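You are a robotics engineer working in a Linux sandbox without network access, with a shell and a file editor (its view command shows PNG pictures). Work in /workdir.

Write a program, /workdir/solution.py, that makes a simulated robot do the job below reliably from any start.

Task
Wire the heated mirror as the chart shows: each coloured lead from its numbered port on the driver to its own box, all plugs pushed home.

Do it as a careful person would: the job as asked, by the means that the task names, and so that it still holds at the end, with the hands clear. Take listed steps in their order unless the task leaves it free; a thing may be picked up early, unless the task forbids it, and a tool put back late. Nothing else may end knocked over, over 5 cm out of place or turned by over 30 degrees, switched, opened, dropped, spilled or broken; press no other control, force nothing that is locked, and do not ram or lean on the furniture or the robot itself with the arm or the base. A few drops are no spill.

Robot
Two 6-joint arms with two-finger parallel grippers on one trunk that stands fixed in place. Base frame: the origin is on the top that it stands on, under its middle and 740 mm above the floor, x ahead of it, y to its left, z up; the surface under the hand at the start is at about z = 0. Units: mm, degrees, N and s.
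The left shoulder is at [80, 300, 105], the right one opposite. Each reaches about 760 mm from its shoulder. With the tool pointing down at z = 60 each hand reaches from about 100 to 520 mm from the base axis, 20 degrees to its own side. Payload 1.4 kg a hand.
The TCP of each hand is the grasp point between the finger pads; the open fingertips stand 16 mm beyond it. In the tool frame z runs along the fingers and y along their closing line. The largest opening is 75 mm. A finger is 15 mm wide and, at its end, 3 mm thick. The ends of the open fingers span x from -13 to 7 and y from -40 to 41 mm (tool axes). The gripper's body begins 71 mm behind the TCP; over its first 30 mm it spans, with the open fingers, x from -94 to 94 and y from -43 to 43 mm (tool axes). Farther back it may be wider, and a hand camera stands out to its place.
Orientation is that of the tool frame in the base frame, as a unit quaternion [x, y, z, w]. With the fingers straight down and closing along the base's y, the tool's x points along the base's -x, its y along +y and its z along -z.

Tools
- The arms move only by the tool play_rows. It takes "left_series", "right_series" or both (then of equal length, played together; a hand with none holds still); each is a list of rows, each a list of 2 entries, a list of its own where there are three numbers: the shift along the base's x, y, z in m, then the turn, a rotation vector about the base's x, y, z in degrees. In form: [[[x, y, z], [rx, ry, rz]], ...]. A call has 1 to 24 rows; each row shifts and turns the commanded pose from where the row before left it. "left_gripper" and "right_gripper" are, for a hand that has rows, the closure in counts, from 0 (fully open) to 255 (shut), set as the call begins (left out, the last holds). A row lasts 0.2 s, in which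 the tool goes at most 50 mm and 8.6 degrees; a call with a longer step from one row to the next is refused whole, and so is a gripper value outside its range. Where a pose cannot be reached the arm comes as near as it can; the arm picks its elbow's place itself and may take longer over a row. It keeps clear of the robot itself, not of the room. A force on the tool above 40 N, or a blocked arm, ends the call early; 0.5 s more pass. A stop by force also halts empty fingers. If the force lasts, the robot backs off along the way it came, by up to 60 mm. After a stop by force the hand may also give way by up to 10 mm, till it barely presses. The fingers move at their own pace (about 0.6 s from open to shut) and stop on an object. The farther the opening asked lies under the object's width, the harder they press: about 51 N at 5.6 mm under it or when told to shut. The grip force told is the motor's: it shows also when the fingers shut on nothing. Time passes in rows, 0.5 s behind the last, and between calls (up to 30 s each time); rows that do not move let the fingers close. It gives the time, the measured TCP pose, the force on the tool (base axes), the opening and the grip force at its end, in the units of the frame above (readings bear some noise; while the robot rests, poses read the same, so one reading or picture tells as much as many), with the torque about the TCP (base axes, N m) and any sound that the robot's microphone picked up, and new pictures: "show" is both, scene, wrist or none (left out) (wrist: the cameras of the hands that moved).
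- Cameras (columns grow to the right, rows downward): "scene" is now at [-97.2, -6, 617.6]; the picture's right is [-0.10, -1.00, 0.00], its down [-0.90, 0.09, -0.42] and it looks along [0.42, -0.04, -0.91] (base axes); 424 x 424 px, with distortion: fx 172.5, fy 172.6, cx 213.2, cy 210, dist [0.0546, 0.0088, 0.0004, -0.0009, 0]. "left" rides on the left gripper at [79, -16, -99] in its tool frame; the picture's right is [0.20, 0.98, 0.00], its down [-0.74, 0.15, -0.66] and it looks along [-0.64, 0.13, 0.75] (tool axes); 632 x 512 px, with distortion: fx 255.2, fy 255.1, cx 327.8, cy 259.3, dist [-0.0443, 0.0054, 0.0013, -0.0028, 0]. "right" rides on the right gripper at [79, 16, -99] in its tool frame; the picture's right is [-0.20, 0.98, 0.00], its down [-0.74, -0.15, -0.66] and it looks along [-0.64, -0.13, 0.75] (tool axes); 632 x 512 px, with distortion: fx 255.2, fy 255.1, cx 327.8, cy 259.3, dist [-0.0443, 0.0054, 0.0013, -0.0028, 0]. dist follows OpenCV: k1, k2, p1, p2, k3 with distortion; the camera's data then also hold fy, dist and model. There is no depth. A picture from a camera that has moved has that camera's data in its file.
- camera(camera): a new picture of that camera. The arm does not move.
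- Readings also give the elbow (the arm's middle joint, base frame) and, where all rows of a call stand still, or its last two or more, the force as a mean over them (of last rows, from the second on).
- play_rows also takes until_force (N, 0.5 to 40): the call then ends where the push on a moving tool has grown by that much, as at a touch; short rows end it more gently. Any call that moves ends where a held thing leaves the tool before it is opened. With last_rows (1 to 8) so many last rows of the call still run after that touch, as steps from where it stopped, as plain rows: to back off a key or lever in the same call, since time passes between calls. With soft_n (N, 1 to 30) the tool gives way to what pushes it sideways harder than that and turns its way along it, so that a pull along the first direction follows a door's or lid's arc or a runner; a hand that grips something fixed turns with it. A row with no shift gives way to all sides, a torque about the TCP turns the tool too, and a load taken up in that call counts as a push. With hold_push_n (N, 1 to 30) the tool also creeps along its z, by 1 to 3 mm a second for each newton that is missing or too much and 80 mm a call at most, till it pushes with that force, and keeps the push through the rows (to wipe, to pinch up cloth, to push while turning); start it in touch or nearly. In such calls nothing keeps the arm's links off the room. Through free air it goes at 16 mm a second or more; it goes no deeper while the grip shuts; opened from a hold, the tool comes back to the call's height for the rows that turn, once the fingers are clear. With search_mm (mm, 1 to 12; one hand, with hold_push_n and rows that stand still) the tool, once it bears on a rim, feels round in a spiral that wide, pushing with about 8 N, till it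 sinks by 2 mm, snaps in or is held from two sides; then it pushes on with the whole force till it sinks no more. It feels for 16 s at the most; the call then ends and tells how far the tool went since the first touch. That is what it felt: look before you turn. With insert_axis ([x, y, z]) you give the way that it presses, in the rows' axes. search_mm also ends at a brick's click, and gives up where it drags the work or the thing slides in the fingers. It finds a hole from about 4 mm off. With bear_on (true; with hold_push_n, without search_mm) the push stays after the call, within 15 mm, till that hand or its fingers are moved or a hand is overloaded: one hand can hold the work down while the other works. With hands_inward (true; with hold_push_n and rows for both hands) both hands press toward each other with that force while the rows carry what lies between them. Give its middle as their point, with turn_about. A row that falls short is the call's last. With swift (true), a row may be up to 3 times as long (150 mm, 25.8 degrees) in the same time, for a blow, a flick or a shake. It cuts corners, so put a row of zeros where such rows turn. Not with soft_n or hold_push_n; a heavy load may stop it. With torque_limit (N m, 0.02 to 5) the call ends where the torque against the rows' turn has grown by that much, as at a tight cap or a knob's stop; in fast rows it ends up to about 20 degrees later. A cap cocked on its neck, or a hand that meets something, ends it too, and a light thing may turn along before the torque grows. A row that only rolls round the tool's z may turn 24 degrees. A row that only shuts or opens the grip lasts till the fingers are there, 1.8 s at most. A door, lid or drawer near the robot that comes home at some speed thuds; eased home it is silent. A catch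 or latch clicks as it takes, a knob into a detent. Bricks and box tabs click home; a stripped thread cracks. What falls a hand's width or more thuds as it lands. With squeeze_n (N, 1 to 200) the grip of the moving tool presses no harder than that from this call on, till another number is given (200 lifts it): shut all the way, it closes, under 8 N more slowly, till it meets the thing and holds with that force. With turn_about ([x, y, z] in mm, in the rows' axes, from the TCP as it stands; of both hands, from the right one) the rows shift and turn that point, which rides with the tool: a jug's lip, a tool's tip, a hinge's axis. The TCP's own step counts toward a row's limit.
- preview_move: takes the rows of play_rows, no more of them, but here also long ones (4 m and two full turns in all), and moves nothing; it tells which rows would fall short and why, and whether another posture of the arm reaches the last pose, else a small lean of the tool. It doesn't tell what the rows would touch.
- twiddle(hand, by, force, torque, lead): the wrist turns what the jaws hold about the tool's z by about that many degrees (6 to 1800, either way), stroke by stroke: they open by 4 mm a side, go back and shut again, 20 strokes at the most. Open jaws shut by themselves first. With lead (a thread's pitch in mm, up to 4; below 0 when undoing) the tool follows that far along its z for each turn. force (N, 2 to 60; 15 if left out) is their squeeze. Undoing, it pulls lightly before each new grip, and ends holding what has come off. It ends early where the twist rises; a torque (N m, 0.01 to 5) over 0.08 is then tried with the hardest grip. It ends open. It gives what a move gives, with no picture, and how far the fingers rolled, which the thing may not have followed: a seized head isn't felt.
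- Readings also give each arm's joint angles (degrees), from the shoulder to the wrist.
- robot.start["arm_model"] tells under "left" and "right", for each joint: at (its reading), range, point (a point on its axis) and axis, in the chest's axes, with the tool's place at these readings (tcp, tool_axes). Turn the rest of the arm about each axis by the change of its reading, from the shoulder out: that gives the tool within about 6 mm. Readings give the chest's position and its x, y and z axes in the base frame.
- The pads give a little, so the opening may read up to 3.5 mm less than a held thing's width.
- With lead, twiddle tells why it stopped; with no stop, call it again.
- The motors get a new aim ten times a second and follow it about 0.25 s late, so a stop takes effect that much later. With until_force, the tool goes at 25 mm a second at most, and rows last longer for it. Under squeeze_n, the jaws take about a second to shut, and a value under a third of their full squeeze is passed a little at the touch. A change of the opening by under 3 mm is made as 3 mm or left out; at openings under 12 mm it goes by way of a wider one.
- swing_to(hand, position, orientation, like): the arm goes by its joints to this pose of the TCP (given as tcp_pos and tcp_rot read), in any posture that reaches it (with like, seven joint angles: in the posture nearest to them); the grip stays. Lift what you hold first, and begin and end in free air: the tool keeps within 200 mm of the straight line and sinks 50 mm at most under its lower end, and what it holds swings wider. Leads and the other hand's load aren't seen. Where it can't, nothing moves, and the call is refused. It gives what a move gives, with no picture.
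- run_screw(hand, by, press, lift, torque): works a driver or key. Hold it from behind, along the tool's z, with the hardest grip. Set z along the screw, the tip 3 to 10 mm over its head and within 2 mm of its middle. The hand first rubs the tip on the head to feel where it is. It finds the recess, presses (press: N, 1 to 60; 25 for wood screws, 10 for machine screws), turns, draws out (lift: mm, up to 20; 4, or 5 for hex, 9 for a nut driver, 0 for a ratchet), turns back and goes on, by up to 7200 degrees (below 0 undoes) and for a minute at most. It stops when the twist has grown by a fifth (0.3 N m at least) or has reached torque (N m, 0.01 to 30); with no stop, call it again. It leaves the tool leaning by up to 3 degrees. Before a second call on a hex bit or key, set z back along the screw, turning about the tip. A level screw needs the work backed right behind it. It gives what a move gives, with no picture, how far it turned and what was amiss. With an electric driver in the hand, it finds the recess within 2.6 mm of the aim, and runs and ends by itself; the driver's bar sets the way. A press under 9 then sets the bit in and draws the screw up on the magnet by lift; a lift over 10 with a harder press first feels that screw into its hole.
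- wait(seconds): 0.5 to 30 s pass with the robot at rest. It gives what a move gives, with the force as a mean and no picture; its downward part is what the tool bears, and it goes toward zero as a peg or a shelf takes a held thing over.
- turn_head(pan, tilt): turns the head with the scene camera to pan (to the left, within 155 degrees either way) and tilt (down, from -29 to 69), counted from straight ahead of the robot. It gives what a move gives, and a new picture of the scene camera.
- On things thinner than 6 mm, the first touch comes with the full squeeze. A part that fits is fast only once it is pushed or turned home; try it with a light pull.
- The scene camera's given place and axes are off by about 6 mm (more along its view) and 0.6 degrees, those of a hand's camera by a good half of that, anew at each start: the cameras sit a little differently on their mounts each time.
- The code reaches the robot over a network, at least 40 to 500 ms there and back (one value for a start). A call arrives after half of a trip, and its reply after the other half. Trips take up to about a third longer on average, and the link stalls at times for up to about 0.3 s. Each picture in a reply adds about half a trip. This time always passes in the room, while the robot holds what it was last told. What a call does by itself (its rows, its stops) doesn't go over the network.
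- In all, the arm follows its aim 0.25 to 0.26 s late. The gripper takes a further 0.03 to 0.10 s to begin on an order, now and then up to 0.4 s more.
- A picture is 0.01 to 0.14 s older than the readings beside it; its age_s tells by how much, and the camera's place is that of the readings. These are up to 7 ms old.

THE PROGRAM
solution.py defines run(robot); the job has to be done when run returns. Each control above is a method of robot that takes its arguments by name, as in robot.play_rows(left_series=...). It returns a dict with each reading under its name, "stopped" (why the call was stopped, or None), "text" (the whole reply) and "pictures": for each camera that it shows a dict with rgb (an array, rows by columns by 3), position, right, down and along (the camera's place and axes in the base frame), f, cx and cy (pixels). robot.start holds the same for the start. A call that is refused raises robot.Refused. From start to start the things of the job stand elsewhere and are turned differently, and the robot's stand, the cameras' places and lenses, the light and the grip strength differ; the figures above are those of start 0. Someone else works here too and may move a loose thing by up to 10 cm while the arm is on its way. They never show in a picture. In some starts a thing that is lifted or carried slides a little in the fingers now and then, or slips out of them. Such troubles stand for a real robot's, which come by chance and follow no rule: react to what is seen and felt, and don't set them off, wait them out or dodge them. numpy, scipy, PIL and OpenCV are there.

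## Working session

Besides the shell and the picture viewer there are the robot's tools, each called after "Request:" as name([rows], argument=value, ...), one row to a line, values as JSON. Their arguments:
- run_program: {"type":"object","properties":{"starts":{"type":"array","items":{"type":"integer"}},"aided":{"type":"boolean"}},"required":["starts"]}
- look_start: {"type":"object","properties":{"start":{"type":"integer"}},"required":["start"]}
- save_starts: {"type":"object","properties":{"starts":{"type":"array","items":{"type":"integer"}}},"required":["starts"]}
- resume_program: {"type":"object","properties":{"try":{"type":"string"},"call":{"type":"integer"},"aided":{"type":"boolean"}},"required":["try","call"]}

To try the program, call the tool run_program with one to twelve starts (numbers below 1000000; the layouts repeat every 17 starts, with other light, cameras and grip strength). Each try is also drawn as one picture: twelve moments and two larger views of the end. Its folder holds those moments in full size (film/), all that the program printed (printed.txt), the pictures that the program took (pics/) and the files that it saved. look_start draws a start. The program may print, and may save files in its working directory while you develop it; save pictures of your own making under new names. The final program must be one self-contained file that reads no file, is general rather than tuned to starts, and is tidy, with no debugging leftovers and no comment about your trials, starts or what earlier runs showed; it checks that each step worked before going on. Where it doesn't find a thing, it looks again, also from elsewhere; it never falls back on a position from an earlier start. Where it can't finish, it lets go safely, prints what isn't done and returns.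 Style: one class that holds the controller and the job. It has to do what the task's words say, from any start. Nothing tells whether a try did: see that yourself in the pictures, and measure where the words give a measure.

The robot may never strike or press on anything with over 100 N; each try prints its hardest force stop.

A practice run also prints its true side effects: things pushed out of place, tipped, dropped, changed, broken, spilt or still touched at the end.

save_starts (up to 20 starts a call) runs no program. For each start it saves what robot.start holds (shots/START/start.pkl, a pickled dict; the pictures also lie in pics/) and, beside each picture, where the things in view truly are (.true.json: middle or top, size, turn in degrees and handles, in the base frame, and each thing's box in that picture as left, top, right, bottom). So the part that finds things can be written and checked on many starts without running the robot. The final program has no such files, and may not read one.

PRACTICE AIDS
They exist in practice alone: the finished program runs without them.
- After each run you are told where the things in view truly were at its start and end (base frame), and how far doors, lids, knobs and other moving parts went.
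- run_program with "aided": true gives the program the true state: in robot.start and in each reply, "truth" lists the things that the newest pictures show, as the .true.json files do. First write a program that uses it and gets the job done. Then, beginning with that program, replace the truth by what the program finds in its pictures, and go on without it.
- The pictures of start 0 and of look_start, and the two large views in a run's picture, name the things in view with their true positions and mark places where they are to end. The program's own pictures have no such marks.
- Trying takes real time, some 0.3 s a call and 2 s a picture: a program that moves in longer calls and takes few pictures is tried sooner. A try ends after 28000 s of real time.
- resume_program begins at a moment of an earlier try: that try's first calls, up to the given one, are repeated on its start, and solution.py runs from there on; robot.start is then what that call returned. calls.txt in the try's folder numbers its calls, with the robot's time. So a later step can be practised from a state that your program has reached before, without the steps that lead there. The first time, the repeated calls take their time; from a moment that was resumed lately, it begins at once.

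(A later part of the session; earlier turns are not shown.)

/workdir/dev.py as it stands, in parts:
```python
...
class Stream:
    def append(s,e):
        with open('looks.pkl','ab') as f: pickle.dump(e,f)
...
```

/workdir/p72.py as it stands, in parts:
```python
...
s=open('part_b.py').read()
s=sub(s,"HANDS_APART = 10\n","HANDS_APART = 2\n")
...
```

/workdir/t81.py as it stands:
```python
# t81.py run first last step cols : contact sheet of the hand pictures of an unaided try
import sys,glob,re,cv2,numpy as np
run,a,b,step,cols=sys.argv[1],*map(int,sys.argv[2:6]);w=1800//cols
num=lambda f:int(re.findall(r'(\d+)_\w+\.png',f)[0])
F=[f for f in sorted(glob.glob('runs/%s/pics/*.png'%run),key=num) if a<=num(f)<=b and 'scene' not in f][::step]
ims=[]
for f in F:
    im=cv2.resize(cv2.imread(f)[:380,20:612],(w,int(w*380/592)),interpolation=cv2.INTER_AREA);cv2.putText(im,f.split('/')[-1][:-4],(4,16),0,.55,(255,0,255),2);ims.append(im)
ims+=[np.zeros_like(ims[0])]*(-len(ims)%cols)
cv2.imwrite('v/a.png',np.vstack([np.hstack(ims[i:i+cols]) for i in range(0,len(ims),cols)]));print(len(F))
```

View /workdir/v/a.png

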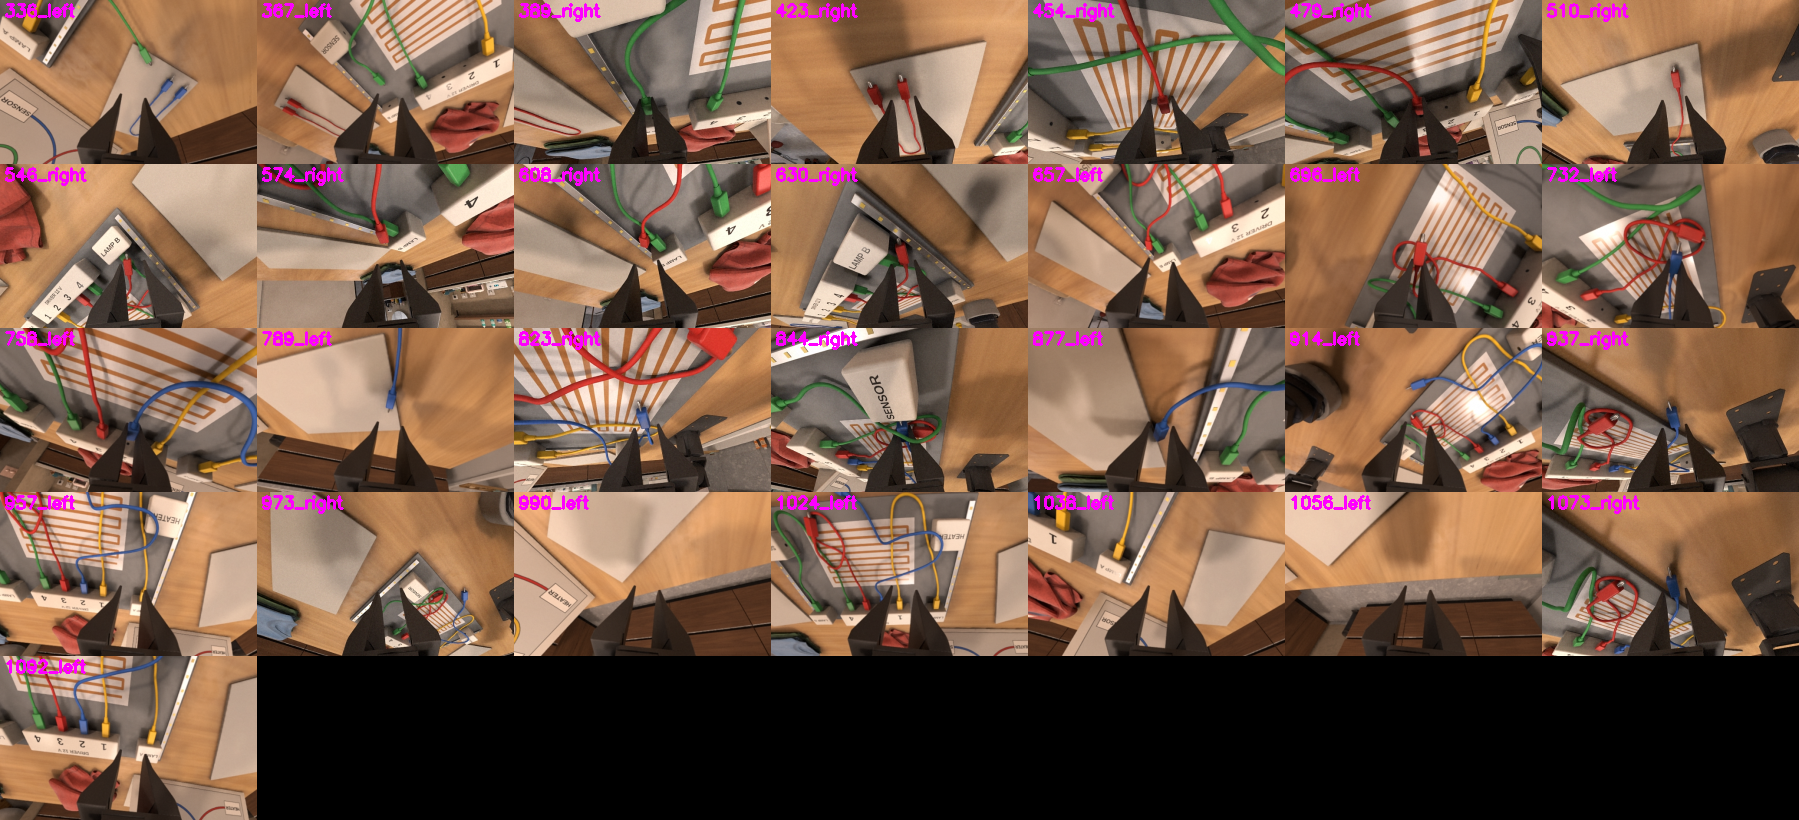

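```bash
cd /workdir && python3 t81.py 045_start230 500 705 1 7; awk '$1>=490 && $1<=690' runs/045_start230/calls.txt | awk '{printf "%s:%s:%s ", $1,$2,substr($4,1,4)}' | fold -w 200
```

```text
44
490:836.5:play 491:837.7:turn 492:842.9:play 493:843.0:came 494:853.3:play 495:858.8:play 496:861.8:play 497:862.0:came 498:874.7:play 499:877.6:play 500:883.2:play 501:884.9:play 502:885.0:came 503:8
93.0:play 504:893.2:came 505:895.4:play 506:897.1:play 507:897.9:play 508:899.4:play 509:901.3:play 510:902.6:play 511:907.7:play 512:913.2:play 513:914.8:play 514:915.0:came 515:922.2:play 516:922.3:
came 517:925.1:turn 518:925.6:came 519:929.4:play 520:929.6:came 521:940.2:play 522:945.7:play 523:948.3:play 524:948.5:came 525:951.5:turn 526:952.0:came 527:958.2:play 528:958.3:came 529:969.5:play 
530:970.6:play 531:976.1:play 532:976.2:came 533:980.9:play 534:982.4:play 535:983.3:play 536:984.8:play 537:984.9:prev 538:986.2:play 539:987.5:play 540:989.4:play 541:990.8:play 542:992.1:play 543:9
94.0:play 544:998.1:play 545:1003.0:play 546:1003.1:came 547:1008.1:play 548:1009.2:turn 549:1014.8:play 550:1016.5:play 551:1016.7:came 552:1027.8:play 553:1033.3:play 554:1035.6:play 555:1035.8:came
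 556:1038.5:turn 557:1039.0:came 558:1047.0:play 559:1047.2:came 560:1049.3:play 561:1049.5:came 562:1050.8:play 563:1051.0:came 564:1052.6:play 565:1053.9:play 566:1059.3:play 567:1060.3:play 568:106
5.8:play 569:1067.5:play 570:1067.6:came 571:1077.7:play 572:1083.2:play 573:1086.1:play 574:1086.3:came 575:1092.6:play 576:1092.8:came 577:1094.6:play 578:1094.7:came 579:1096.3:play 580:1096.4:came
 581:1098.0:play 582:1099.3:play 583:1104.8:play 584:1107.6:play 585:1113.1:play 586:1114.8:play 587:1115.0:came 588:1124.9:play 589:1130.4:play 590:1133.3:play 591:1133.5:came 592:1141.3:play 593:114
1.5:came 594:1143.3:play 595:1143.5:came 596:1144.8:play 597:1145.0:came 598:1146.7:play 599:1148.0:play 600:1153.5:play 601:1156.3:play 602:1161.9:play 603:1163.6:play 604:1163.8:came 605:1171.4:play
 606:1171.5:came 607:1174.0:play 608:1175.7:play 609:1176.6:play 610:1178.1:play 611:1178.3:prev 612:1179.5:play 613:1180.8:play 614:1182.1:play 615:1183.4:play 616:1184.7:play 617:1186.5:play 618:118
7.9:play 619:1189.2:play 620:1192.1:play 621:1192.3:came 622:1202.1:play 623:1202.2:came 624:1208.5:play 625:1208.7:came 626:1210.4:play 627:1210.6:came 628:1212.4:play 629:1212.5:prev 630:1213.8:play
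 631:1215.1:play 632:1216.4:play 633:1217.7:play 634:1218.9:play 635:1220.3:play 636:1221.6:play 637:1222.9:play 638:1224.1:play 639:1225.2:play 640:1225.4:came 641:1227.2:play 642:1227.4:came 643:122
9.8:play 644:1231.2:play 645:1232.7:play 646:1238.2:play 647:1239.7:prev 648:1239.9:prev 649:1240.1:prev 650:1240.3:prev 651:1240.5:prev 652:1240.8:prev 653:1241.0:prev 654:1243.1:play 655:1243.2:came
 656:1250.2:play 657:1250.4:came 658:1256.5:play 659:1256.7:came 660:1258.3:play 661:1258.5:came 662:1259.5:play 663:1259.7:came 664:1261.3:play 665:1262.6:play 666:1262.7:prev 667:1264.0:play 668:126
5.3:play 669:1266.6:play 670:1267.8:play 671:1269.1:play 672:1270.4:play 673:1271.7:play 674:1273.0:play 675:1274.3:play 676:1274.5:came 677:1276.2:play 678:1276.3:came 679:1278.2:play 680:1279.8:play
 681:1281.1:play 682:1285.4:play 683:1285.5:came 684:1293.4:play 685:1293.6:came 686:1299.8:play 687:1300.0:came 688:1301.6:play 689:1301.8:came 690:1303.8:play 
```

View /workdir/v/a.png

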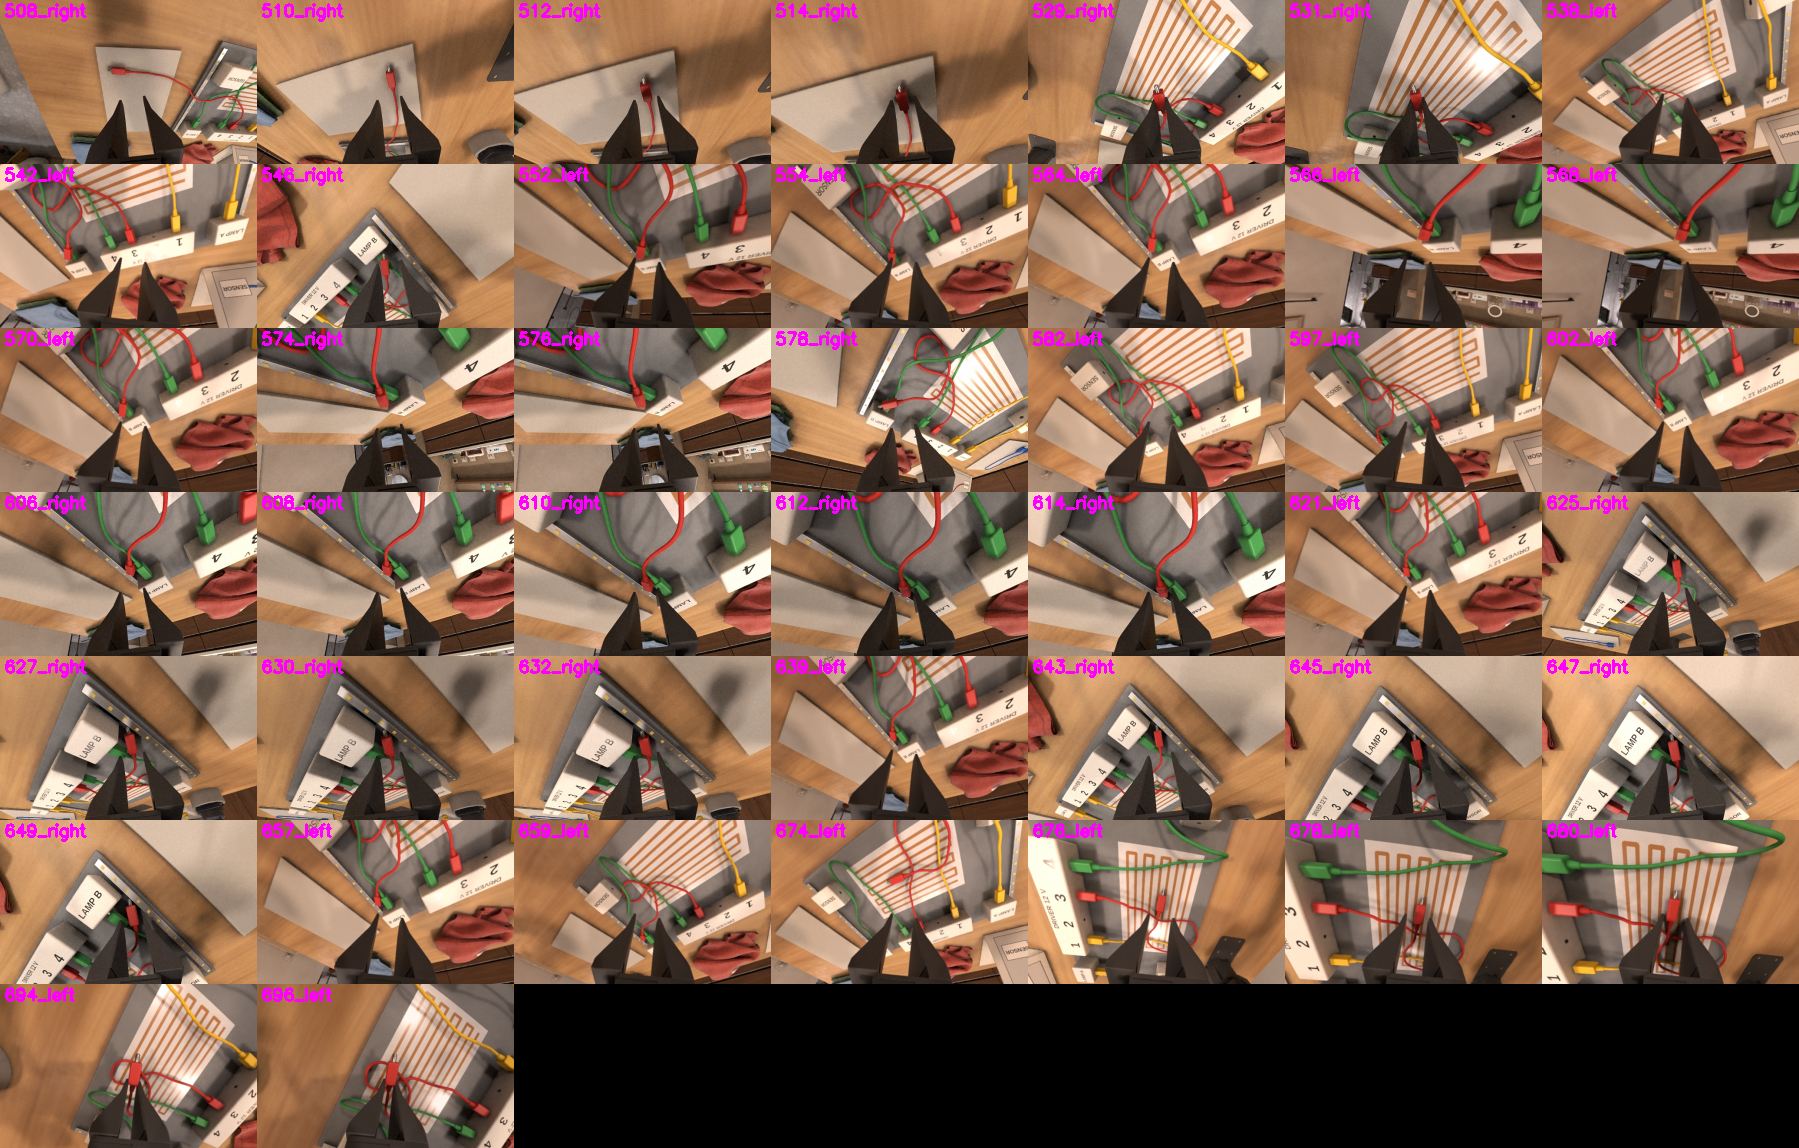

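```bash
cd /workdir && cat dev.py && head -60 runs/043_start74/trace.txt | cut -c1-200; ls runs | grep -E "^04[0-3]|^039" | tr '\n' ' '
```

```text
import pickle, time as _time, traceback
np.set_printoptions(precision=1, suppress=True, linewidth=200)
def p6(T): return np.r_[T[:3,3],Rotation.from_matrix(T[:3,:3]).as_euler('xyz',degrees=True)]
class Stream:
    def append(s,e):
        with open('looks.pkl','ab') as f: pickle.dump(e,f)
class Dev(MirrorWirer):
    def __init__(s,robot):
        super().__init__(robot); s.n=0; s.looks=Stream(); s.snaps={}; s.truth=robot.start.get('truth',[]); s.t0=_time.time(); s.ref=np.eye(4); s.npv=0
    def say(s,*a):
        with open('trace.txt','a') as f: print('%3d %4.0f'%(s.n,s.state['time']),*a,file=f)
    def call(s,name,**k):
        try: o=super().call(name,**k)
        except Setback as e: s.say('REFUSED',e); raise
        s.n+=1
        if o.get('truth'): s.truth=o['truth']
        if o.get('pictures'): s.pic=o['pictures']
        if o.get('stopped'): s.say('STOP',o['stopped'][:160])
        if o.get('heard'): s.say('HEARD',o['heard'])
        odd=[l for l in o.get('text','').split('\n') if l.strip() and not l.startswith(('right_','left_','right joints','left joints','chest','head','time','stop','heard','picture','scene'))]
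        if odd and name=='play_rows': s.say('TEXT',str(odd)[:300])
        if name=='preview_move' and 'short' in o['text'] and not getattr(s,'quiet',0): s.say('    preview',re.sub(r'row [\d, ]+\(','(',o['text'].replace('\n',' '))[:110])
        if name=='turn_head': s.looks.append(dict(n=s.n,hand='scene',pic=s.packed('scene')))
        return o
    def packed(s,c):
        pic=dict(s.pic[c]); pic['rgb']=cv2.imencode('.jpg',pic['rgb'],[cv2.IMWRITE_JPEG_QUALITY,97,cv2.IMWRITE_JPEG_SAMPLING_FACTOR,cv2.IMWRITE_JPEG_SAMPLING_FACTOR_444])[1]; return pic
    def true(s,name,near=None):
        T=[t for t in s.truth if t['name']==name]
        if near is not None: T=sorted(T,key=lambda t:norm(np.array(t['centre'])-near))[:1]
        return [(*map(int,t['centre']),t.get('yaw'),t.get('tilt')) for t in T]
    def look(s,hand,spread=(13,)):
        b=s.tool(hand); v=super().look(hand,spread); s.view=v
        s.say('    look',hand[0],'%d %.2f'%(v.fit.good,v.fit.share) if spread else '-','' if v.registered else 'NOREG','corr',p6(inv(b)@s.tool(hand)),'F',s.state[hand+'_force'],'gap',s.gap(hand))
        s.looks.append(dict(n=s.n,hand=hand,pic=s.packed(hand),camera=v.camera,mirror=s.mirror,tic=s.tool_in_camera[hand],gap=s.gap(hand),reg=v.registered,truth=s.truth,held=dict(vars(s.held)) if s.held else None,seated=dict(s.seated),state={k:x for k,x in s.state.items() if k not in('pictures','truth','text')}))
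        return v
    def follow(s,view,colour,expected,within):
        p=super().follow(view,colour,expected,within);s.say('   plug',p6(p),s.true(colour+' plug',p[:3,3])) if p is not None else s.say('LOST',colour,p6(expected),s.true(colour+' plug'));return p
    def seek(s,colour):
        n=s.n;p=super().seek(colour);s.say('  seek',colour,'calls',s.n-n,p6(inv(s.mirror)@p)[[0,1,2,4,5]],s.true(colour+' plug',p[:3,3]));return p
    def fit_held(s,view,near):
        f=super().fit_held(view,near);s.heldtxt='none' if f is None else str(p6(f)[[0,1,2,4]]);return f
    def watch(s,spreads=None):
        r=super().watch(spreads);p=inv(s.mirror)@s.held_plug();T=s.true(s.held.colour+' plug',(s.mirror@p)[:3,3]);M=[t for t in s.truth if t['name']=='heated mirror'];tr=''
        if M: s.M=flat_pose(*M[0]['centre'][:2],0,M[0]['yaw']+90)
        if T and hasattr(s,'M'): tr=moved(inv(s.M@s.ref),T[0][:3])
        s.say('   at',p6(inv(s.ref)@p),'true',tr,T[0][4] if T else '','held',s.heldtxt,'' if s.held.secure else 'INSECURE %s'%moved(inv(s.held.pose),FINGERTIP),'' if s.view.registered else 'NOREG');return r
    def grasp(s,colour,plug,move,socket=None):
        n=s.n;super().grasp(colour,plug,move,socket);s.say('  took',move.hand,move.index,'gap',s.gap(move.hand),'calls',s.n-n,'REGRIP' if socket else '',moved(inv(s.held.pose),FINGERTIP))
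    def withdraw(s,name):
        r=super().withdraw(name);s.say('   FREE' if r else '   STUCK');return r
    def note_miss(s,name,depth):
        super().note_miss(name,depth);s.say('   felt %.1f depth %.1f'%(s.held.felt,depth))
    def carry(s,goal):
        s.high=0;super().carry(goal)
        if s.high: s.say('   CARRIED HIGH')
    def arch(s,hand,goal,height=TRAVEL_Z):
        if height==TRAVEL_Z: s.high=1
        return super().arch(hand,goal,height)
    def line_up(s,*a):
        r=super().line_up(*a)
        if not r: s.say('   LINEUP FAILED')
        return r
    def advance(s,colour,name):
        s.snaps[s.n]=pickle.dumps({k:v for k,v in vars(s).items() if k in KEEP});s.say('ADVANCE',colour,name)
        if s.n>MAXCALLS: raise RuntimeError('too many calls')
        super().advance(colour,name)
    def push(s,name,force,rock):
        n=s.n;s.quiet=True;r=super().push(name,force,rock);s.quiet=False;s.say('   push',force,s.sounds,'' if r else 'NOROOM','' if s.n-n==2 else 'reduced %d'%(s.n-n-2));return r
    def brace(s,name):
        n=s.n;super().brace(name);h=OTHER[s.held.hand];s.say('   braced',h,moved(inv(s.mirror)@s.tool(h),FINGERTIP),'tilt %.0f'%np.degrees(np.arccos(-s.tool(h)[2,2])),'calls',s.n-n)
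    def depth_in(s,view,colour,name):
        d=super().depth_in(view,colour,name)
        if d is not None or name in s.seated: s.say('   depth',colour,name,d and round(d,1))
        return d
    def weigh_endings(s,name):
        n=s.n;s.quiet=True;super().weigh_endings(name);s.quiet=False
        if s.n>n: s.say(' endings',name,s.endings[name].costs,s.endings[name].leans,'calls',s.n-n)
    def find_brace(s,*a):
        q=getattr(s,'quiet',0);s.quiet=True;r=super().find_brace(*a);s.quiet=q;return r
    def plan(s,colour,plug,*e):
        M=super().plan(colour,plug,*e);name=e[0];s.planned=getattr(s,'planned',None)
        if s.planned==s.n: return M
        s.planned=s.n;i=int(np.argmin([m.cost for m in M]));m=M[i]
        s.say(' plan',colour,name,'from',p6(inv(s.mirror)@plug)[[0,1,5]],np.array([x.cost for x in M]),i,('END lean %d'%m.lean) if m.ends else p6(m.spot)[[0,1,5]]);return M
    def tow(s,colour,plug):
        s.say('NOTE TOW',colour,p6(inv(s.mirror)@plug)[[0,1,5]]);super().tow(colour,plug);s.say('  towed',s.true(colour+' plug'))
    def play(s,hand,rows,closure=None):
        super().play(hand,rows,closure)
        if getattr(s,'hp',None) is not None: s.hp=s.hp+np.sum([r[0] for r in rows],0)*1000;s.lags.append(norm(s.read_pose(hand)[:3,3]-s.hp))
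    def haul(s,hand,goals):
        s.hp=s.read_pose(hand)[:3,3];s.lags=[]
        try: r=super().haul(hand,goals)
        finally: s.hp=None
        s.say('   haul','ok' if r else 'SNAG',len(s.lags),'maxlag %.0f'%max(s.lags));return r
    def plan_tow(s,colour,plug):
        m=super().plan_tow(colour,plug);s.say('   towplan',m.hand,'len',m.length,'cost %.1f'%m.cost,p6(inv(s.mirror)@m.hold)[[0,1,2,5]],p6(m.spot)[[0,1,5]]);return m
    def slacken(s):
        s.say('   slacken gap',s.gap(s.held.hand),p6(inv(s.mirror)@s.held_plug()));super().slacken()
    def lay(s):
        s.ref=s.held.move.spot;s.say('LAY',s.held.colour,s.held.hand,s.held.move.index,p6(s.ref)[[0,1,5]]);super().lay()
    def insert(s,name):
        m=s.held.move;s.ref=seat_of(name);s.say('INSERT',s.held.colour,s.held.hand,m.index,name,'lean',m.lean,'mirror',s.estimate[12:],s.true('heated mirror'));r=super().insert(name);s.say('SEATED' if r else 'FAILED',name,s.estimate[12:]);return r
    def inspect(s):
        s.snaps[s.n]=pickle.dumps({k:v for k,v in vars(s).items() if k in KEEP});s.say('INSPECT');super().inspect()
    def recover(s):
        import sys;s.say('SETBACK',sys.exc_info()[1]);s.backs=getattr(s,'backs',0)+1
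        if s.backs>MAXBACK or s.n>MAXCALLS: raise RuntimeError('too many setbacks')
        super().recover()
    def save(s):
        s.say('END',len(s.seated),'real %.0f s cpu %.0f'%(_time.time()-s.t0,_time.process_time()));pickle.dump(s.snaps,open('snaps.pkl','wb'))
import re
KEEP=('estimate','covariance','residual','tool_in_camera','held','wiring','origins','last_seen','failures','fumbles','seated','cords','order','snapped','hanging','endings','laid','tows','carried','gone_for')
RESUMES=[];MAXBACK=12;MAXCALLS=1700
def run(robot):
    s=Dev(robot)
    try:
        RESUME=min(RESUMES,key=lambda r:abs(r[2]-robot.start['time'])) if robot.start['time']>5 else None
        if RESUME:
            vars(s).update(pickle.loads(pickle.load(open('/workdir/runs/%s/snaps.pkl'%RESUME[0],'rb'))[RESUME[1]]));s.n=RESUME[1];s.survey=lambda:None
        s.run()
    except Exception: s.say('CRASH',traceback.format_exc()[-700:].replace('\n',' | '));print('CRASH',traceback.format_exc()[-80:])
    finally:s.save()
  9   18     look l 439 0.93  corr [-0.8  4.3  3.7 -0.6  0.4 -1.2] F [0.1, 0.5, 0.8] gap 75.0
 14   33     look r 390 0.91  corr [ 7.1 -9.2  2.6  1.5  2.6  1.6] F [-0.5, -0.5, -0.6] gap 75.0
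 16   41     look r 0 0.00 NOREG corr [ 0.  0.  0. -0.  0. -0.] F [3.8, -3.4, 2.9] gap 28.3
 16   41   seek red calls 2 [  30.4 -416.3   13.4   -2.1 -176.5] [(211, -413, 15, -96.0, 90)]
 18   44     look r 30 0.59 NOREG corr [-0.  0.  0.  0.  0.  0.] F [1.9, -0.5, 1.2] gap 28.3
 18   44   seek yellow calls 2 [  29.9 -329.1   12.3    1.2 -176.4] [(220, -329, 15, -96.0, 90)]
 21   50     look l 6 0.58 NOREG corr [0. 0. 0. 0. 0. 0.] F [1.5, 0.3, 0.4] gap 28.1
 21   50   seek green calls 3 [ -97.9  337.3   16.2    3.4 -168.3] [(208, 338, 15, -88.0, 90)]
 23   52     look l 0 0.00 NOREG corr [0. 0. 0. 0. 0. 0.] F [-1.6, -1.8, -1.6] gap 28.1
 23   52   seek blue calls 2 [-116.4  419.7   13.7    1.7 -168.4] [(202, 422, 15, -88.0, 90)]
 23   52 ADVANCE yellow 1
 32   54  endings 1 [0.7 inf inf inf 1.3 1.2 inf 1.7 1.5 1.4 inf 1.9 6.  2. ] [-10   0   0   0   0   0   0  20  20  20   0  30   0  30] calls 9
 34   61     look r 23 0.67 NOREG corr [0. 0. 0. 0. 0. 0.] F [-3.4, 0.3, -3.1] gap 28.3
 34   61   seek yellow calls 2 [  28.  -329.5   12.3   -0.7 -176.1] [(220, -329, 15, -96.0, 90)]
 34   61  plan yellow 1 from [  28.  -329.5 -176.1] [inf inf inf inf inf inf inf inf inf 3.1 inf inf inf 4. ] 9 [-80. -60. 132.]
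 36   68     look r - NOREG corr [-0.  0.  0.  0.  0.  0.] F [1.4, -1.1, 3.0] gap 28.3
 36   68    plug [ 208.6 -337.    12.4    0.    -0.8  174. ] [(220, -329, 15, -96.0, 90)]
 36   68  plan yellow 1 from [  25.4 -329.  -175.9] [inf inf inf inf inf inf inf inf inf 3.8 inf inf inf 4. ] 9 [-80. -60. 132.]
 38   73     look r - NOREG corr [ 0. -0.  0. -0.  0.  0.] F [-0.4, 0.3, 3.5] gap 28.3
 38   73    plug [ 208.3 -335.7   13.7    0.     0.5  173.8] [(220, -329, 15, -96.0, 90)]
 40   75     look r - NOREG corr [ 0.  0. -0.  0.  0. -0.] F [6.2, -0.5, 1.2] gap 28.3
 41   77   took right 9 gap 12.0 calls 3  [-5.3  0.  -4.6]
 41   77    slacken gap 12.0 [  24.7 -329.    13.6    0.1   -0.  -175.9]
 42   78 LAY yellow right 9 [-80. -60. 132.]
 49   86    haul ok 6 maxlag 4
 50   86     look r 332 0.97  corr [ 0.3  0.8  0.3 -0.  -0.1  0.6] F [-1.6, -4.1, 0.3] gap 12.0
 50   86    at [-20.2  -1.2  51.6   0.3   4.5  -0.3] true [-20.7  -1.4  53.5] 91 held [-0.2  0.3  0.3  2.8]  
 52   88     look r 276 0.93  corr [ 0.2  0.5  0.2  0.   0.  -0.1] F [1.0, 0.3, 2.3] gap 12.0
 52   88    at [-11.1  -1.8  10.9  -0.5  -0.1   0.2] true [-11.3  -1.4  12.5] 95 held [-0.1  0.2  0.3  2.2]  
 55   92 ADVANCE yellow 1
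 57   98     look r 384 0.94  corr [ 0.  -0.1  0.3  0.3  0.2 -0. ] F [-2.7, -6.7, -3.2] gap 27.9
 57   98   seek yellow calls 2 [-69.2 -72.8  18.7  -2.  125.3] [(161, -67, 19, -155.0, 90)]
 57   98  plan yellow 1 from [-69.2 -72.8 125.3] [inf 2.5 inf 2.7 inf inf inf 1.7 inf 3.4 inf 2.4 3.2 4.1] 7 END lean 20
 59  104     look r 369 0.90  corr [ 0.7  1.4  0.3 -0.5  0.1  0.2] F [-1.0, 1.0, 4.4] gap 27.9
 59  104    plug [157.9 -67.7  18.7  -0.   -0.3 113.8] [(161, -67, 19, -155.0, 90)]
 59  104  plan yellow 1 from [-69.3 -73.4 124.9] [inf 2.5 inf 2.7 inf inf inf 2.4 inf 3.5 inf 2.4 3.2 4.1] 11 END lean 30
 61  110     look r 305 0.89  corr [-0.  -0.6  0.   0.1  0.   0.2] F [0.1, 0.5, 4.0] gap 27.9
 61  110    plug [157.6 -68.4  19.1   0.   -1.3 113.8] [(161, -67, 19, -155.0, 90)]
 63  112     look r 262 0.87  corr [ 0.3 -0.2  0.  -0.   0.   0.1] F [-0.4, -0.8, 2.7] gap 27.9
 64  114   took right 7 gap 12.1 calls 3  [-3.8  0.  -4.9]
 64  114    slacken gap 12.1 [-69.4 -74.3  18.8   0.6  -0.1 124.8]
 64  114 INSERT yellow right 7 1 lean 20 mirror [239.2  -9.7 -11.2] [(242, -6, 27, -100.0, 0)]
 73  124    haul ok 8 maxlag 6
 74  124     look r 223 0.82  corr [ 0.3 -0.2 -0.4  0.2  0.2 -0.7] F [1.5, 3.1, 0.2] gap 12.0
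 74  124    at [-35.2  -2.3  38.3  19.   -0.2   0.9] true [-35.6  -2.2  38. ] 90 held [ 0.1 -0.   0.4 -2.9]  
 76  126     look r 193 0.79  corr [-1.1  0.4  0.8  0.2 -0.2 -0. ] F [-1.3, -2.4, 0.5] gap 12.0
 76  126    at [-30.6   0.6   4.1  19.7  -0.2  -0. ] true [-31.1   0.6   4. ] 90 held [ 0.2 -0.2  0.4 -2.4]  
 78  127     look r 177 0.78  corr [ 0.1 -0.   0.2  0.1  0.   0.1] F [1.9, 4.8, 0.5] gap 12.0
 78  127    at [-24.3   0.4  -0.6  19.9   0.   -0.3] true [-25.    0.7   0. ] 89 held [-0.8 -0.1  1.  -2.5]  
 81  132     look l 100 0.84  corr [-1.7 -3.  -2.7 -0.1  0.2 -0.1] F [1.7, 0.4, 1.6] gap 0.0
 82  135    braced left [ 10.5 159.6  13.4] tilt 15 calls 4
 84  136     look r 164 0.76  corr [ 0.2  0.4 -0.2 -0.2 -0.   0. ] F [-1.4, -2.1, -0.1] gap 12.0
 84  136    at [-15.9  -0.1   2.3  20.3   0.1  -0.4] true [-16.7   0.1   2. ] 90 held [-0.3 -0.1  0.8 -2.1]  
 86  138     look r 155 0.75  corr [ 0.  -0.3  0.1  0.   0.  -0. ] F [-1.4, -2.0, -0.6] gap 12.0
 86  138    at [-12.3   0.2   1.9  20.2   0.   -0.4] true [-12.8   0.8   2. ] 89 held [ 0.3 -0.3  0.4 -2.2]  
 89  145    push 14   
 90  145     look r 129 0.72  corr [-1.7 -0.5  0.3  0.   0.1  0.3] F [0.9, 1.3, 2.3] gap 12.0
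 90  145    at [-4.  -0.2  1.5 20.1  0.9 -0.3] true [-4.6  0.2  2. ] 89 held [ 0.3 -0.2  0.5  0.1]  
 92  150 HEARD snap
 92  150    push 20 snap  
039_start18 039_start35 039_start37 039_start39 039_start40 039_start41 039_start42 039_start44 039_start45 039_start49 040_start39 040_start41 040_start42 040_start45 040_start51 040_start53 040_start55 040_start60 040_start63 040_start64 040_start65 040_start67 041_start41 042_start42 043_start69 043_start71 043_start73 043_start74 043_start75 043_start76 043_start77 043_start78 043_start80 043_start82 043_start83 043_start84 
```

```bash
cd /workdir && python3 t81.py 045_start227 300 620 2 7
```

```text
38
```

View /workdir/v/a.png

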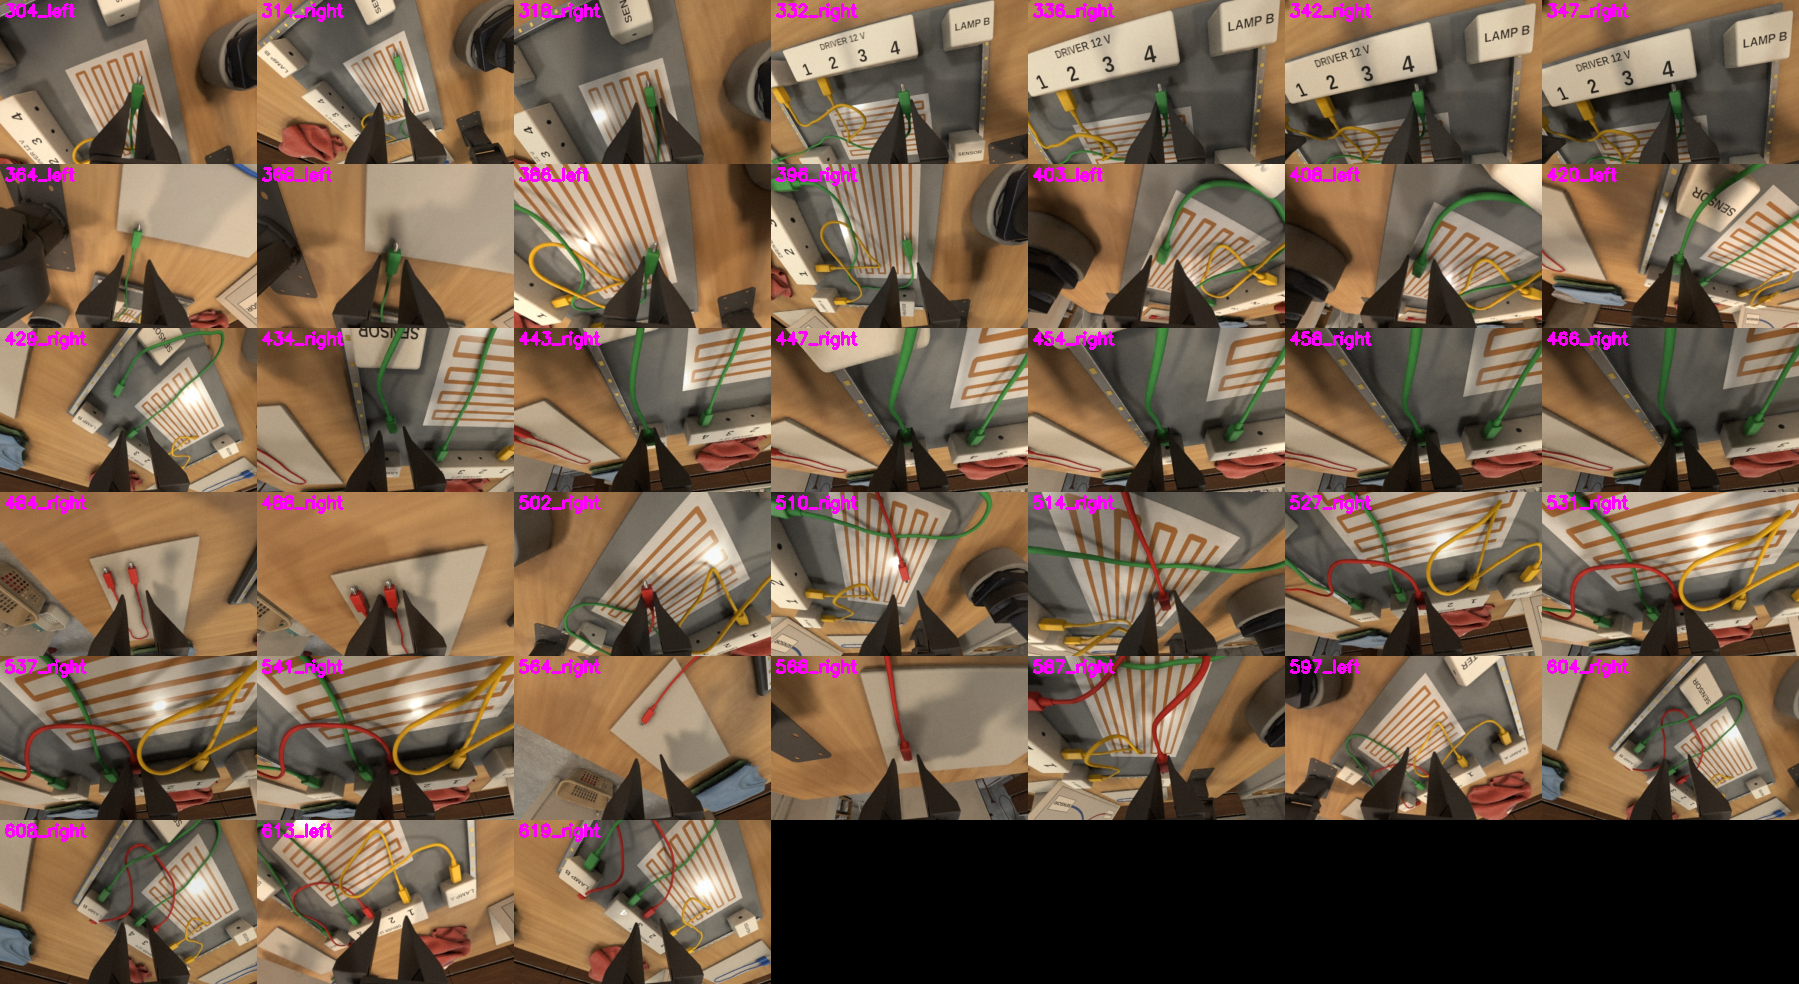

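```bash
cd /workdir && cat > t83.py <<'EOF'
import glob,re,numpy as np
def arr(s): return np.array(s.split(),float)
rows=[]
for f in sorted(glob.glob('runs/0[34]*/trace.txt'))+sorted(glob.glob('runs/027*/trace.txt')):
    run=f.split('/')[1]; L=open(f).read().split('\n'); name=None; nlay={}; origin={}
    for i,l in enumerate(L):
        m=re.search(r'ADVANCE (\w+) (.*)',l)
        if m: name=m[2]
        m=re.search(r'seek (\w+) calls \d+ \[([^\]]*)\]',l)
        if m: origin.setdefault(m[1],arr(m[2])); src=arr(m[2])
        m=re.search(r'LAY (\w+) (\w+) (\d+) \[([^\]]*)\]',l)
        if m:
            c=m[1];spot=arr(m[4]);nlay[name]=nlay.get(name,0)+1
            for l2 in L[i+1:i+400]:
                m2=re.search(r'seek %s calls (\d+) \[([^\]]*)\]'%c,l2)
                if 'SETBACK' in l2: break
                if m2:
                    p=arr(m2[2]);rows.append((run,c,name,nlay[name],m[2][0],int(m[3]),src[[0,1,-1]],spot,p[[0,1,-1]],int(m2[1]),np.sign(origin[c][1])));break
import pickle;pickle.dump(rows,open('lays.pkl','wb'))
np.set_printoptions(precision=0,suppress=True)
print(len(rows))
for second in (0,1):
  for c in ('yellow','green','red','blue'):
    R=[r for r in rows if r[1]==c and (not r[2].isdigit())==second];d=np.array([np.linalg.norm((r[8]-r[7])[:2]) for r in R])
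    print('second' if second else 'first',c,len(R),'median %.0f'%np.median(d),'>40:',(d>40).sum(),'>80:',(d>80).sum(),'>130:',(d>130).sum())
for r in sorted(rows,key=lambda r:(r[1],r[2])):
    d=np.linalg.norm((r[8]-r[7])[:2])
    if not r[2].isdigit() and (r[1]=='red' or d>45): print(r[0],int(r[0].split('start')[1])%17,*r[1:6],'from',r[6],'spot',r[7],'->',r[8],'%.0f'%d,'****' if d>60 else '')
EOF
python3 t83.py
```

```text
566
first yellow 64 median 3 >40: 1 >80: 0 >130: 0
first green 67 median 5 >40: 1 >80: 0 >130: 0
first red 52 median 5 >40: 0 >80: 0 >130: 0
first blue 56 median 4 >40: 0 >80: 0 >130: 0
second yellow 97 median 7 >40: 7 >80: 1 >130: 0
second green 108 median 4 >40: 6 >80: 0 >130: 0
second red 64 median 3 >40: 3 >80: 0 >130: 0
second blue 58 median 3 >40: 2 >80: 0 >130: 0
043_start77 9 blue SENSOR 1 l 0 from [-66. 388.  93.] spot [ -80.  -60. -120.] -> [-14. -93. -23.] 74 ****
035_start27 10 green LAMP B 2 l 1 from [-63.  74.  81.] spot [ -20.  -15. -132.] -> [ -13.   55. -174.] 70 ****
043_start74 6 green LAMP B 1 l 1 from [-94. 308. 101.] spot [  -5. -150. -132.] -> [-14. -99. -46.] 52 
032_start19 2 red HEATER 1 r 8 from [ -17. -398.  -81.] spot [-65. -30. 132.] -> [-66. -29. 104.] 2 
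032_start21 4 red HEATER 1 r 9 from [ -46. -397.  -90.] spot [-80.  15. 132.] -> [-80.  12.  88.] 3 
032_start23 6 red HEATER 1 r 7 from [  19. -394.  -74.] spot [-80. -15. 132.] -> [-85.  25.  53.] 40 
032_start23 6 red HEATER 2 l 3 from [-85.  25.  53.] spot [-50. -15. 108.] -> [-44. -29. 106.] 16 
032_start25 8 red HEATER 1 r 7 from [-105. -377.  -99.] spot [-80.  15. 120.] -> [-62.  18.  46.] 18 
032_start26 9 red HEATER 1 r 8 from [ -36. -368.  -91.] spot [-65.   0. 132.] -> [-63.  -0.  91.] 2 
032_start28 11 red HEATER 1 r 13 from [ -99. -384. -102.] spot [-50.   0. 108.] -> [-48.  -2.  98.] 3 
032_start31 14 red HEATER 1 r 7 from [ -61. -390.  -90.] spot [-95.  60.  96.] -> [-94.  55.  72.] 5 
036_start27 10 red HEATER 1 r 8 from [ -62. -391.  -89.] spot [-50.  30. 132.] -> [-50.  28.  88.] 2 
037_start32 15 red HEATER 1 r 8 from [ -87. -359. -106.] spot [ -35. -120.  120.] -> [ -71. -102.  108.] 41 
039_start18 1 red HEATER 1 r 7 from [ -50. -391.  -89.] spot [-80.  15. 120.] -> [-60.  14.  48.] 20 
039_start35 1 red HEATER 1 r 7 from [ -55. -393.  -91.] spot [-80.  15. 120.] -> [-81.  18.  65.] 3 
039_start35 1 red HEATER 2 l 3 from [-81.  18.  65.] spot [-20. 120.  96.] -> [-22. 118.  73.] 3 
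039_start35 1 red HEATER 4 l 1 from [-22. 118.  73.] spot [-80.  15. 144.] -> [-58.  17. 133.] 22 
039_start35 1 red HEATER 5 l 3 from [-58.  17. 133.] spot [-65.   0. 144.] -> [-61.   3. 144.] 5 
039_start35 1 red HEATER 6 l 3 from [-61.   3. 144.] spot [-35. 105.  48.] -> [-39. 104.  73.] 4 
039_start40 6 red HEATER 1 r 8 from [  31. -378.  -80.] spot [-80. -15. 144.] -> [-80. -14.  96.] 1 
039_start41 7 red HEATER 1 r 7 from [   7. -390.  -79.] spot [-65.   0. 120.] -> [-64.  -3.  52.] 3 
039_start44 10 red HEATER 1 r 8 from [ -62. -394.  -92.] spot [-80. -60. 132.] -> [-78. -62. 106.] 3 
039_start44 10 red HEATER 2 r 11 from [-78. -62. 106.] spot [-65.   0. 120.] -> [-59.  15.  66.] 17 
039_start44 10 red HEATER 3 r 7 from [-59.  15.  66.] spot [-80. -60. 108.] -> [-54. -24.  78.] 44 
039_start44 10 red HEATER 4 r 7 from [-54. -24.  78.] spot [-80.  15. 144.] -> [-82.  14. 104.] 2 
039_start44 10 red HEATER 5 r 7 from [-82.  14. 104.] spot [-35.  15.  84.] -> [-39.  15.  78.] 4 
039_start45 11 red HEATER 1 r 7 from [ -95. -383.  -97.] spot [-80.  15. 120.] -> [-83.  16.  56.] 3 
039_start49 15 red HEATER 1 r 8 from [-29. -75. -96.] spot [-80. -60. 132.] -> [-82. -62. 169.] 2 
039_start49 15 red HEATER 2 l 1 from [-82. -62. 169.] spot [-95.   0. 108.] -> [-97. -19. 130.] 19 
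039_start49 15 red HEATER 3 l 3 from [-97. -19. 130.] spot [-20. -75. 108.] -> [ -27.  -69. -170.] 9 
039_start49 15 red HEATER 4 l 1 from [ -27.  -69. -170.] spot [-80. -60. 108.] -> [-81. -61. 138.] 1 
039_start49 15 red HEATER 5 l 3 from [-81. -61. 138.] spot [-35.  15.  84.] -> [-42.   4. 115.] 13 
039_start49 15 red HEATER 6 l 1 from [-42.   4. 115.] spot [-50. -60.  84.] -> [-52. -59. 161.] 2 
039_start49 15 red HEATER 7 l 3 from [-52. -59. 161.] spot [-50.  30. 132.] -> [-55.   5. 122.] 26 
040_start39 5 red HEATER 1 r 7 from [  23. -387.  -78.] spot [-110.   90.   60.] -> [-111.   77.   26.] 13 
040_start41 7 red HEATER 1 r 13 from [  -0. -388.  -79.] spot [-80.  15. 120.] -> [-77.  14.  98.] 3 
040_start42 8 red HEATER 1 r 7 from [-113. -374. -101.] spot [-80.  15. 120.] -> [-82.  13.  50.] 3 
040_start45 11 red HEATER 1 r 7 from [-105. -382.  -97.] spot [-80.  15. 120.] -> [-82.  14.  44.] 3 
040_start51 0 red HEATER 1 r 9 from [  50. -384.  -65.] spot [-65.  30. 132.] -> [-64.  31.  89.] 1 
040_start53 2 red HEATER 1 r 8 from [ -19. -396.  -80.] spot [-65. -30. 132.] -> [-68. -30. 105.] 3 
040_start55 4 red HEATER 1 r 9 from [ -64. -387.  -94.] spot [-80.   0. 132.] -> [-79.  -3. 116.] 3 
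040_start60 9 red HEATER 1 r 8 from [ -50. -384.  -92.] spot [-65.   0. 132.] -> [-61.  -1.  75.] 4 
040_start63 12 red HEATER 1 r 8 from [-109. -367. -107.] spot [-95. -15. 120.] -> [-95. -16. 114.] 1 
040_start64 13 red HEATER 1 r 8 from [ -83. -387.  -95.] spot [-80.   0. 132.] -> [-79.  -1.  86.] 1 
040_start67 16 red HEATER 1 r 8 from [ -16. -398.  -79.] spot [-20. -90. 132.] -> [-24. -93. 108.] 5 
043_start69 1 red HEATER 1 r 7 from [ -55. -395.  -89.] spot [-80.  15. 120.] -> [-46.  30.  35.] 37 
043_start73 5 red HEATER 1 r 7 from [  23. -387.  -78.] spot [-95.  15. 120.] -> [-114.   52.   51.] 41 
043_start74 6 red HEATER 1 r 7 from [  13. -395.  -74.] spot [-95. -15. 120.] -> [-98. -16.  93.] 3 
043_start75 7 red HEATER 1 r 8 from [  13. -349.  -88.] spot [-95.  15. 120.] -> [-96.  15. 112.] 1 
043_start76 8 red HEATER 1 r 7 from [-113. -374. -101.] spot [-80.  15. 108.] -> [-82.  15.  72.] 2 
043_start76 8 red HEATER 2 l 3 from [-82.  15.  72.] spot [-80.  15. 132.] -> [-75.  13. 100.] 5 
043_start77 9 red HEATER 1 r 9 from [ -52. -392.  -84.] spot [-50.  15. 132.] -> [-50.  17.  81.] 2 
043_start78 10 red HEATER 1 r 8 from [ -31. -328. -104.] spot [-50. -60. 120.] -> [-52. -62.  96.] 3 
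043_start80 12 red HEATER 1 r 8 from [-113. -370. -104.] spot [-95. -15. 120.] -> [-95. -16. 117.] 1 
043_start82 14 red HEATER 1 r 7 from [ -62. -385.  -94.] spot [-95.  45. 108.] -> [-99.  56.  58.] 11 
043_start83 15 red HEATER 1 r 8 from [ -39.  -68. -104.] spot [-80. -45. 132.] -> [-79. -46. 164.] 1 
043_start83 15 red HEATER 2 l 1 from [-79. -46. 164.] spot [-95. -60. 108.] -> [-97. -61. 161.] 2 
043_start84 16 red HEATER 1 r 8 from [ -16. -400.  -80.] spot [-20. -90. 132.] -> [-28. -76.  72.] 17 
043_start84 16 red HEATER 2 l 5 from [-21. -72.  -6.] spot [-35. 135.  84.] -> [-32.  98.  58.] 37 
027_start0 0 red HEATER 1 r 6 from [  44. -386.  -66.] spot [-80.  15. 132.] -> [-81.  16.  94.] 1 
027_start12 12 red HEATER 1 r 5 from [-116. -373. -103.] spot [-95. -30. 120.] -> [-95. -31. 116.] 1 
027_start13 13 red HEATER 1 r 5 from [ -71. -382. -102.] spot [-80.   0. 132.] -> [-79.   0.  92.] 1 
027_start16 16 red HEATER 1 r 5 from [ -12. -401.  -77.] spot [-65. -45. 132.] -> [-67. -45. 106.] 2 
027_start4 4 red HEATER 1 r 5 from [ -63. -388.  -93.] spot [-50. -30. 132.] -> [-52. -29. 102.] 2 
027_start5 5 red HEATER 1 r 4 from [  23. -388.  -73.] spot [-80.  15. 120.] -> [-54.  15.  47.] 26 
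027_start5 5 red HEATER 2 r 4 from [-54.  15.  47.] spot [-80.  30. 144.] -> [-80.  35. 100.] 5 
027_start7 7 red HEATER 1 r 4 from [   2. -387.  -80.] spot [-95. -15. 120.] -> [-93. -14.  65.] 3 
039_start49 15 yellow LAMP A 1 r 8 from [ -86. -301.  -96.] spot [-35. -60. 120.] -> [-73. -34. 112.] 46 
040_start42 8 yellow LAMP A 1 r 12 from [-103. -296. -102.] spot [ 10. 150. -12.] -> [-29. 119. -65.] 50 
040_start64 13 yellow LAMP A 1 r 8 from [ -73. -304.  -90.] spot [-50. -60. 120.] -> [-100.  -35.  127.] 55 
043_start73 5 yellow LAMP A 1 r 7 from [ -30. -306.  -78.] spot [ 10. 150. -12.] -> [-91.  86. 162.] 119 ****
043_start82 14 yellow LAMP A 1 r 12 from [ -87. -301.  -94.] spot [ 10. 150. -12.] -> [-26. 121. -63.] 46 
027_start13 13 yellow LAMP A 1 r 5 from [ -68. -268.  -97.] spot [-50. -60. 120.] -> [-98. -40. 127.] 52 
```

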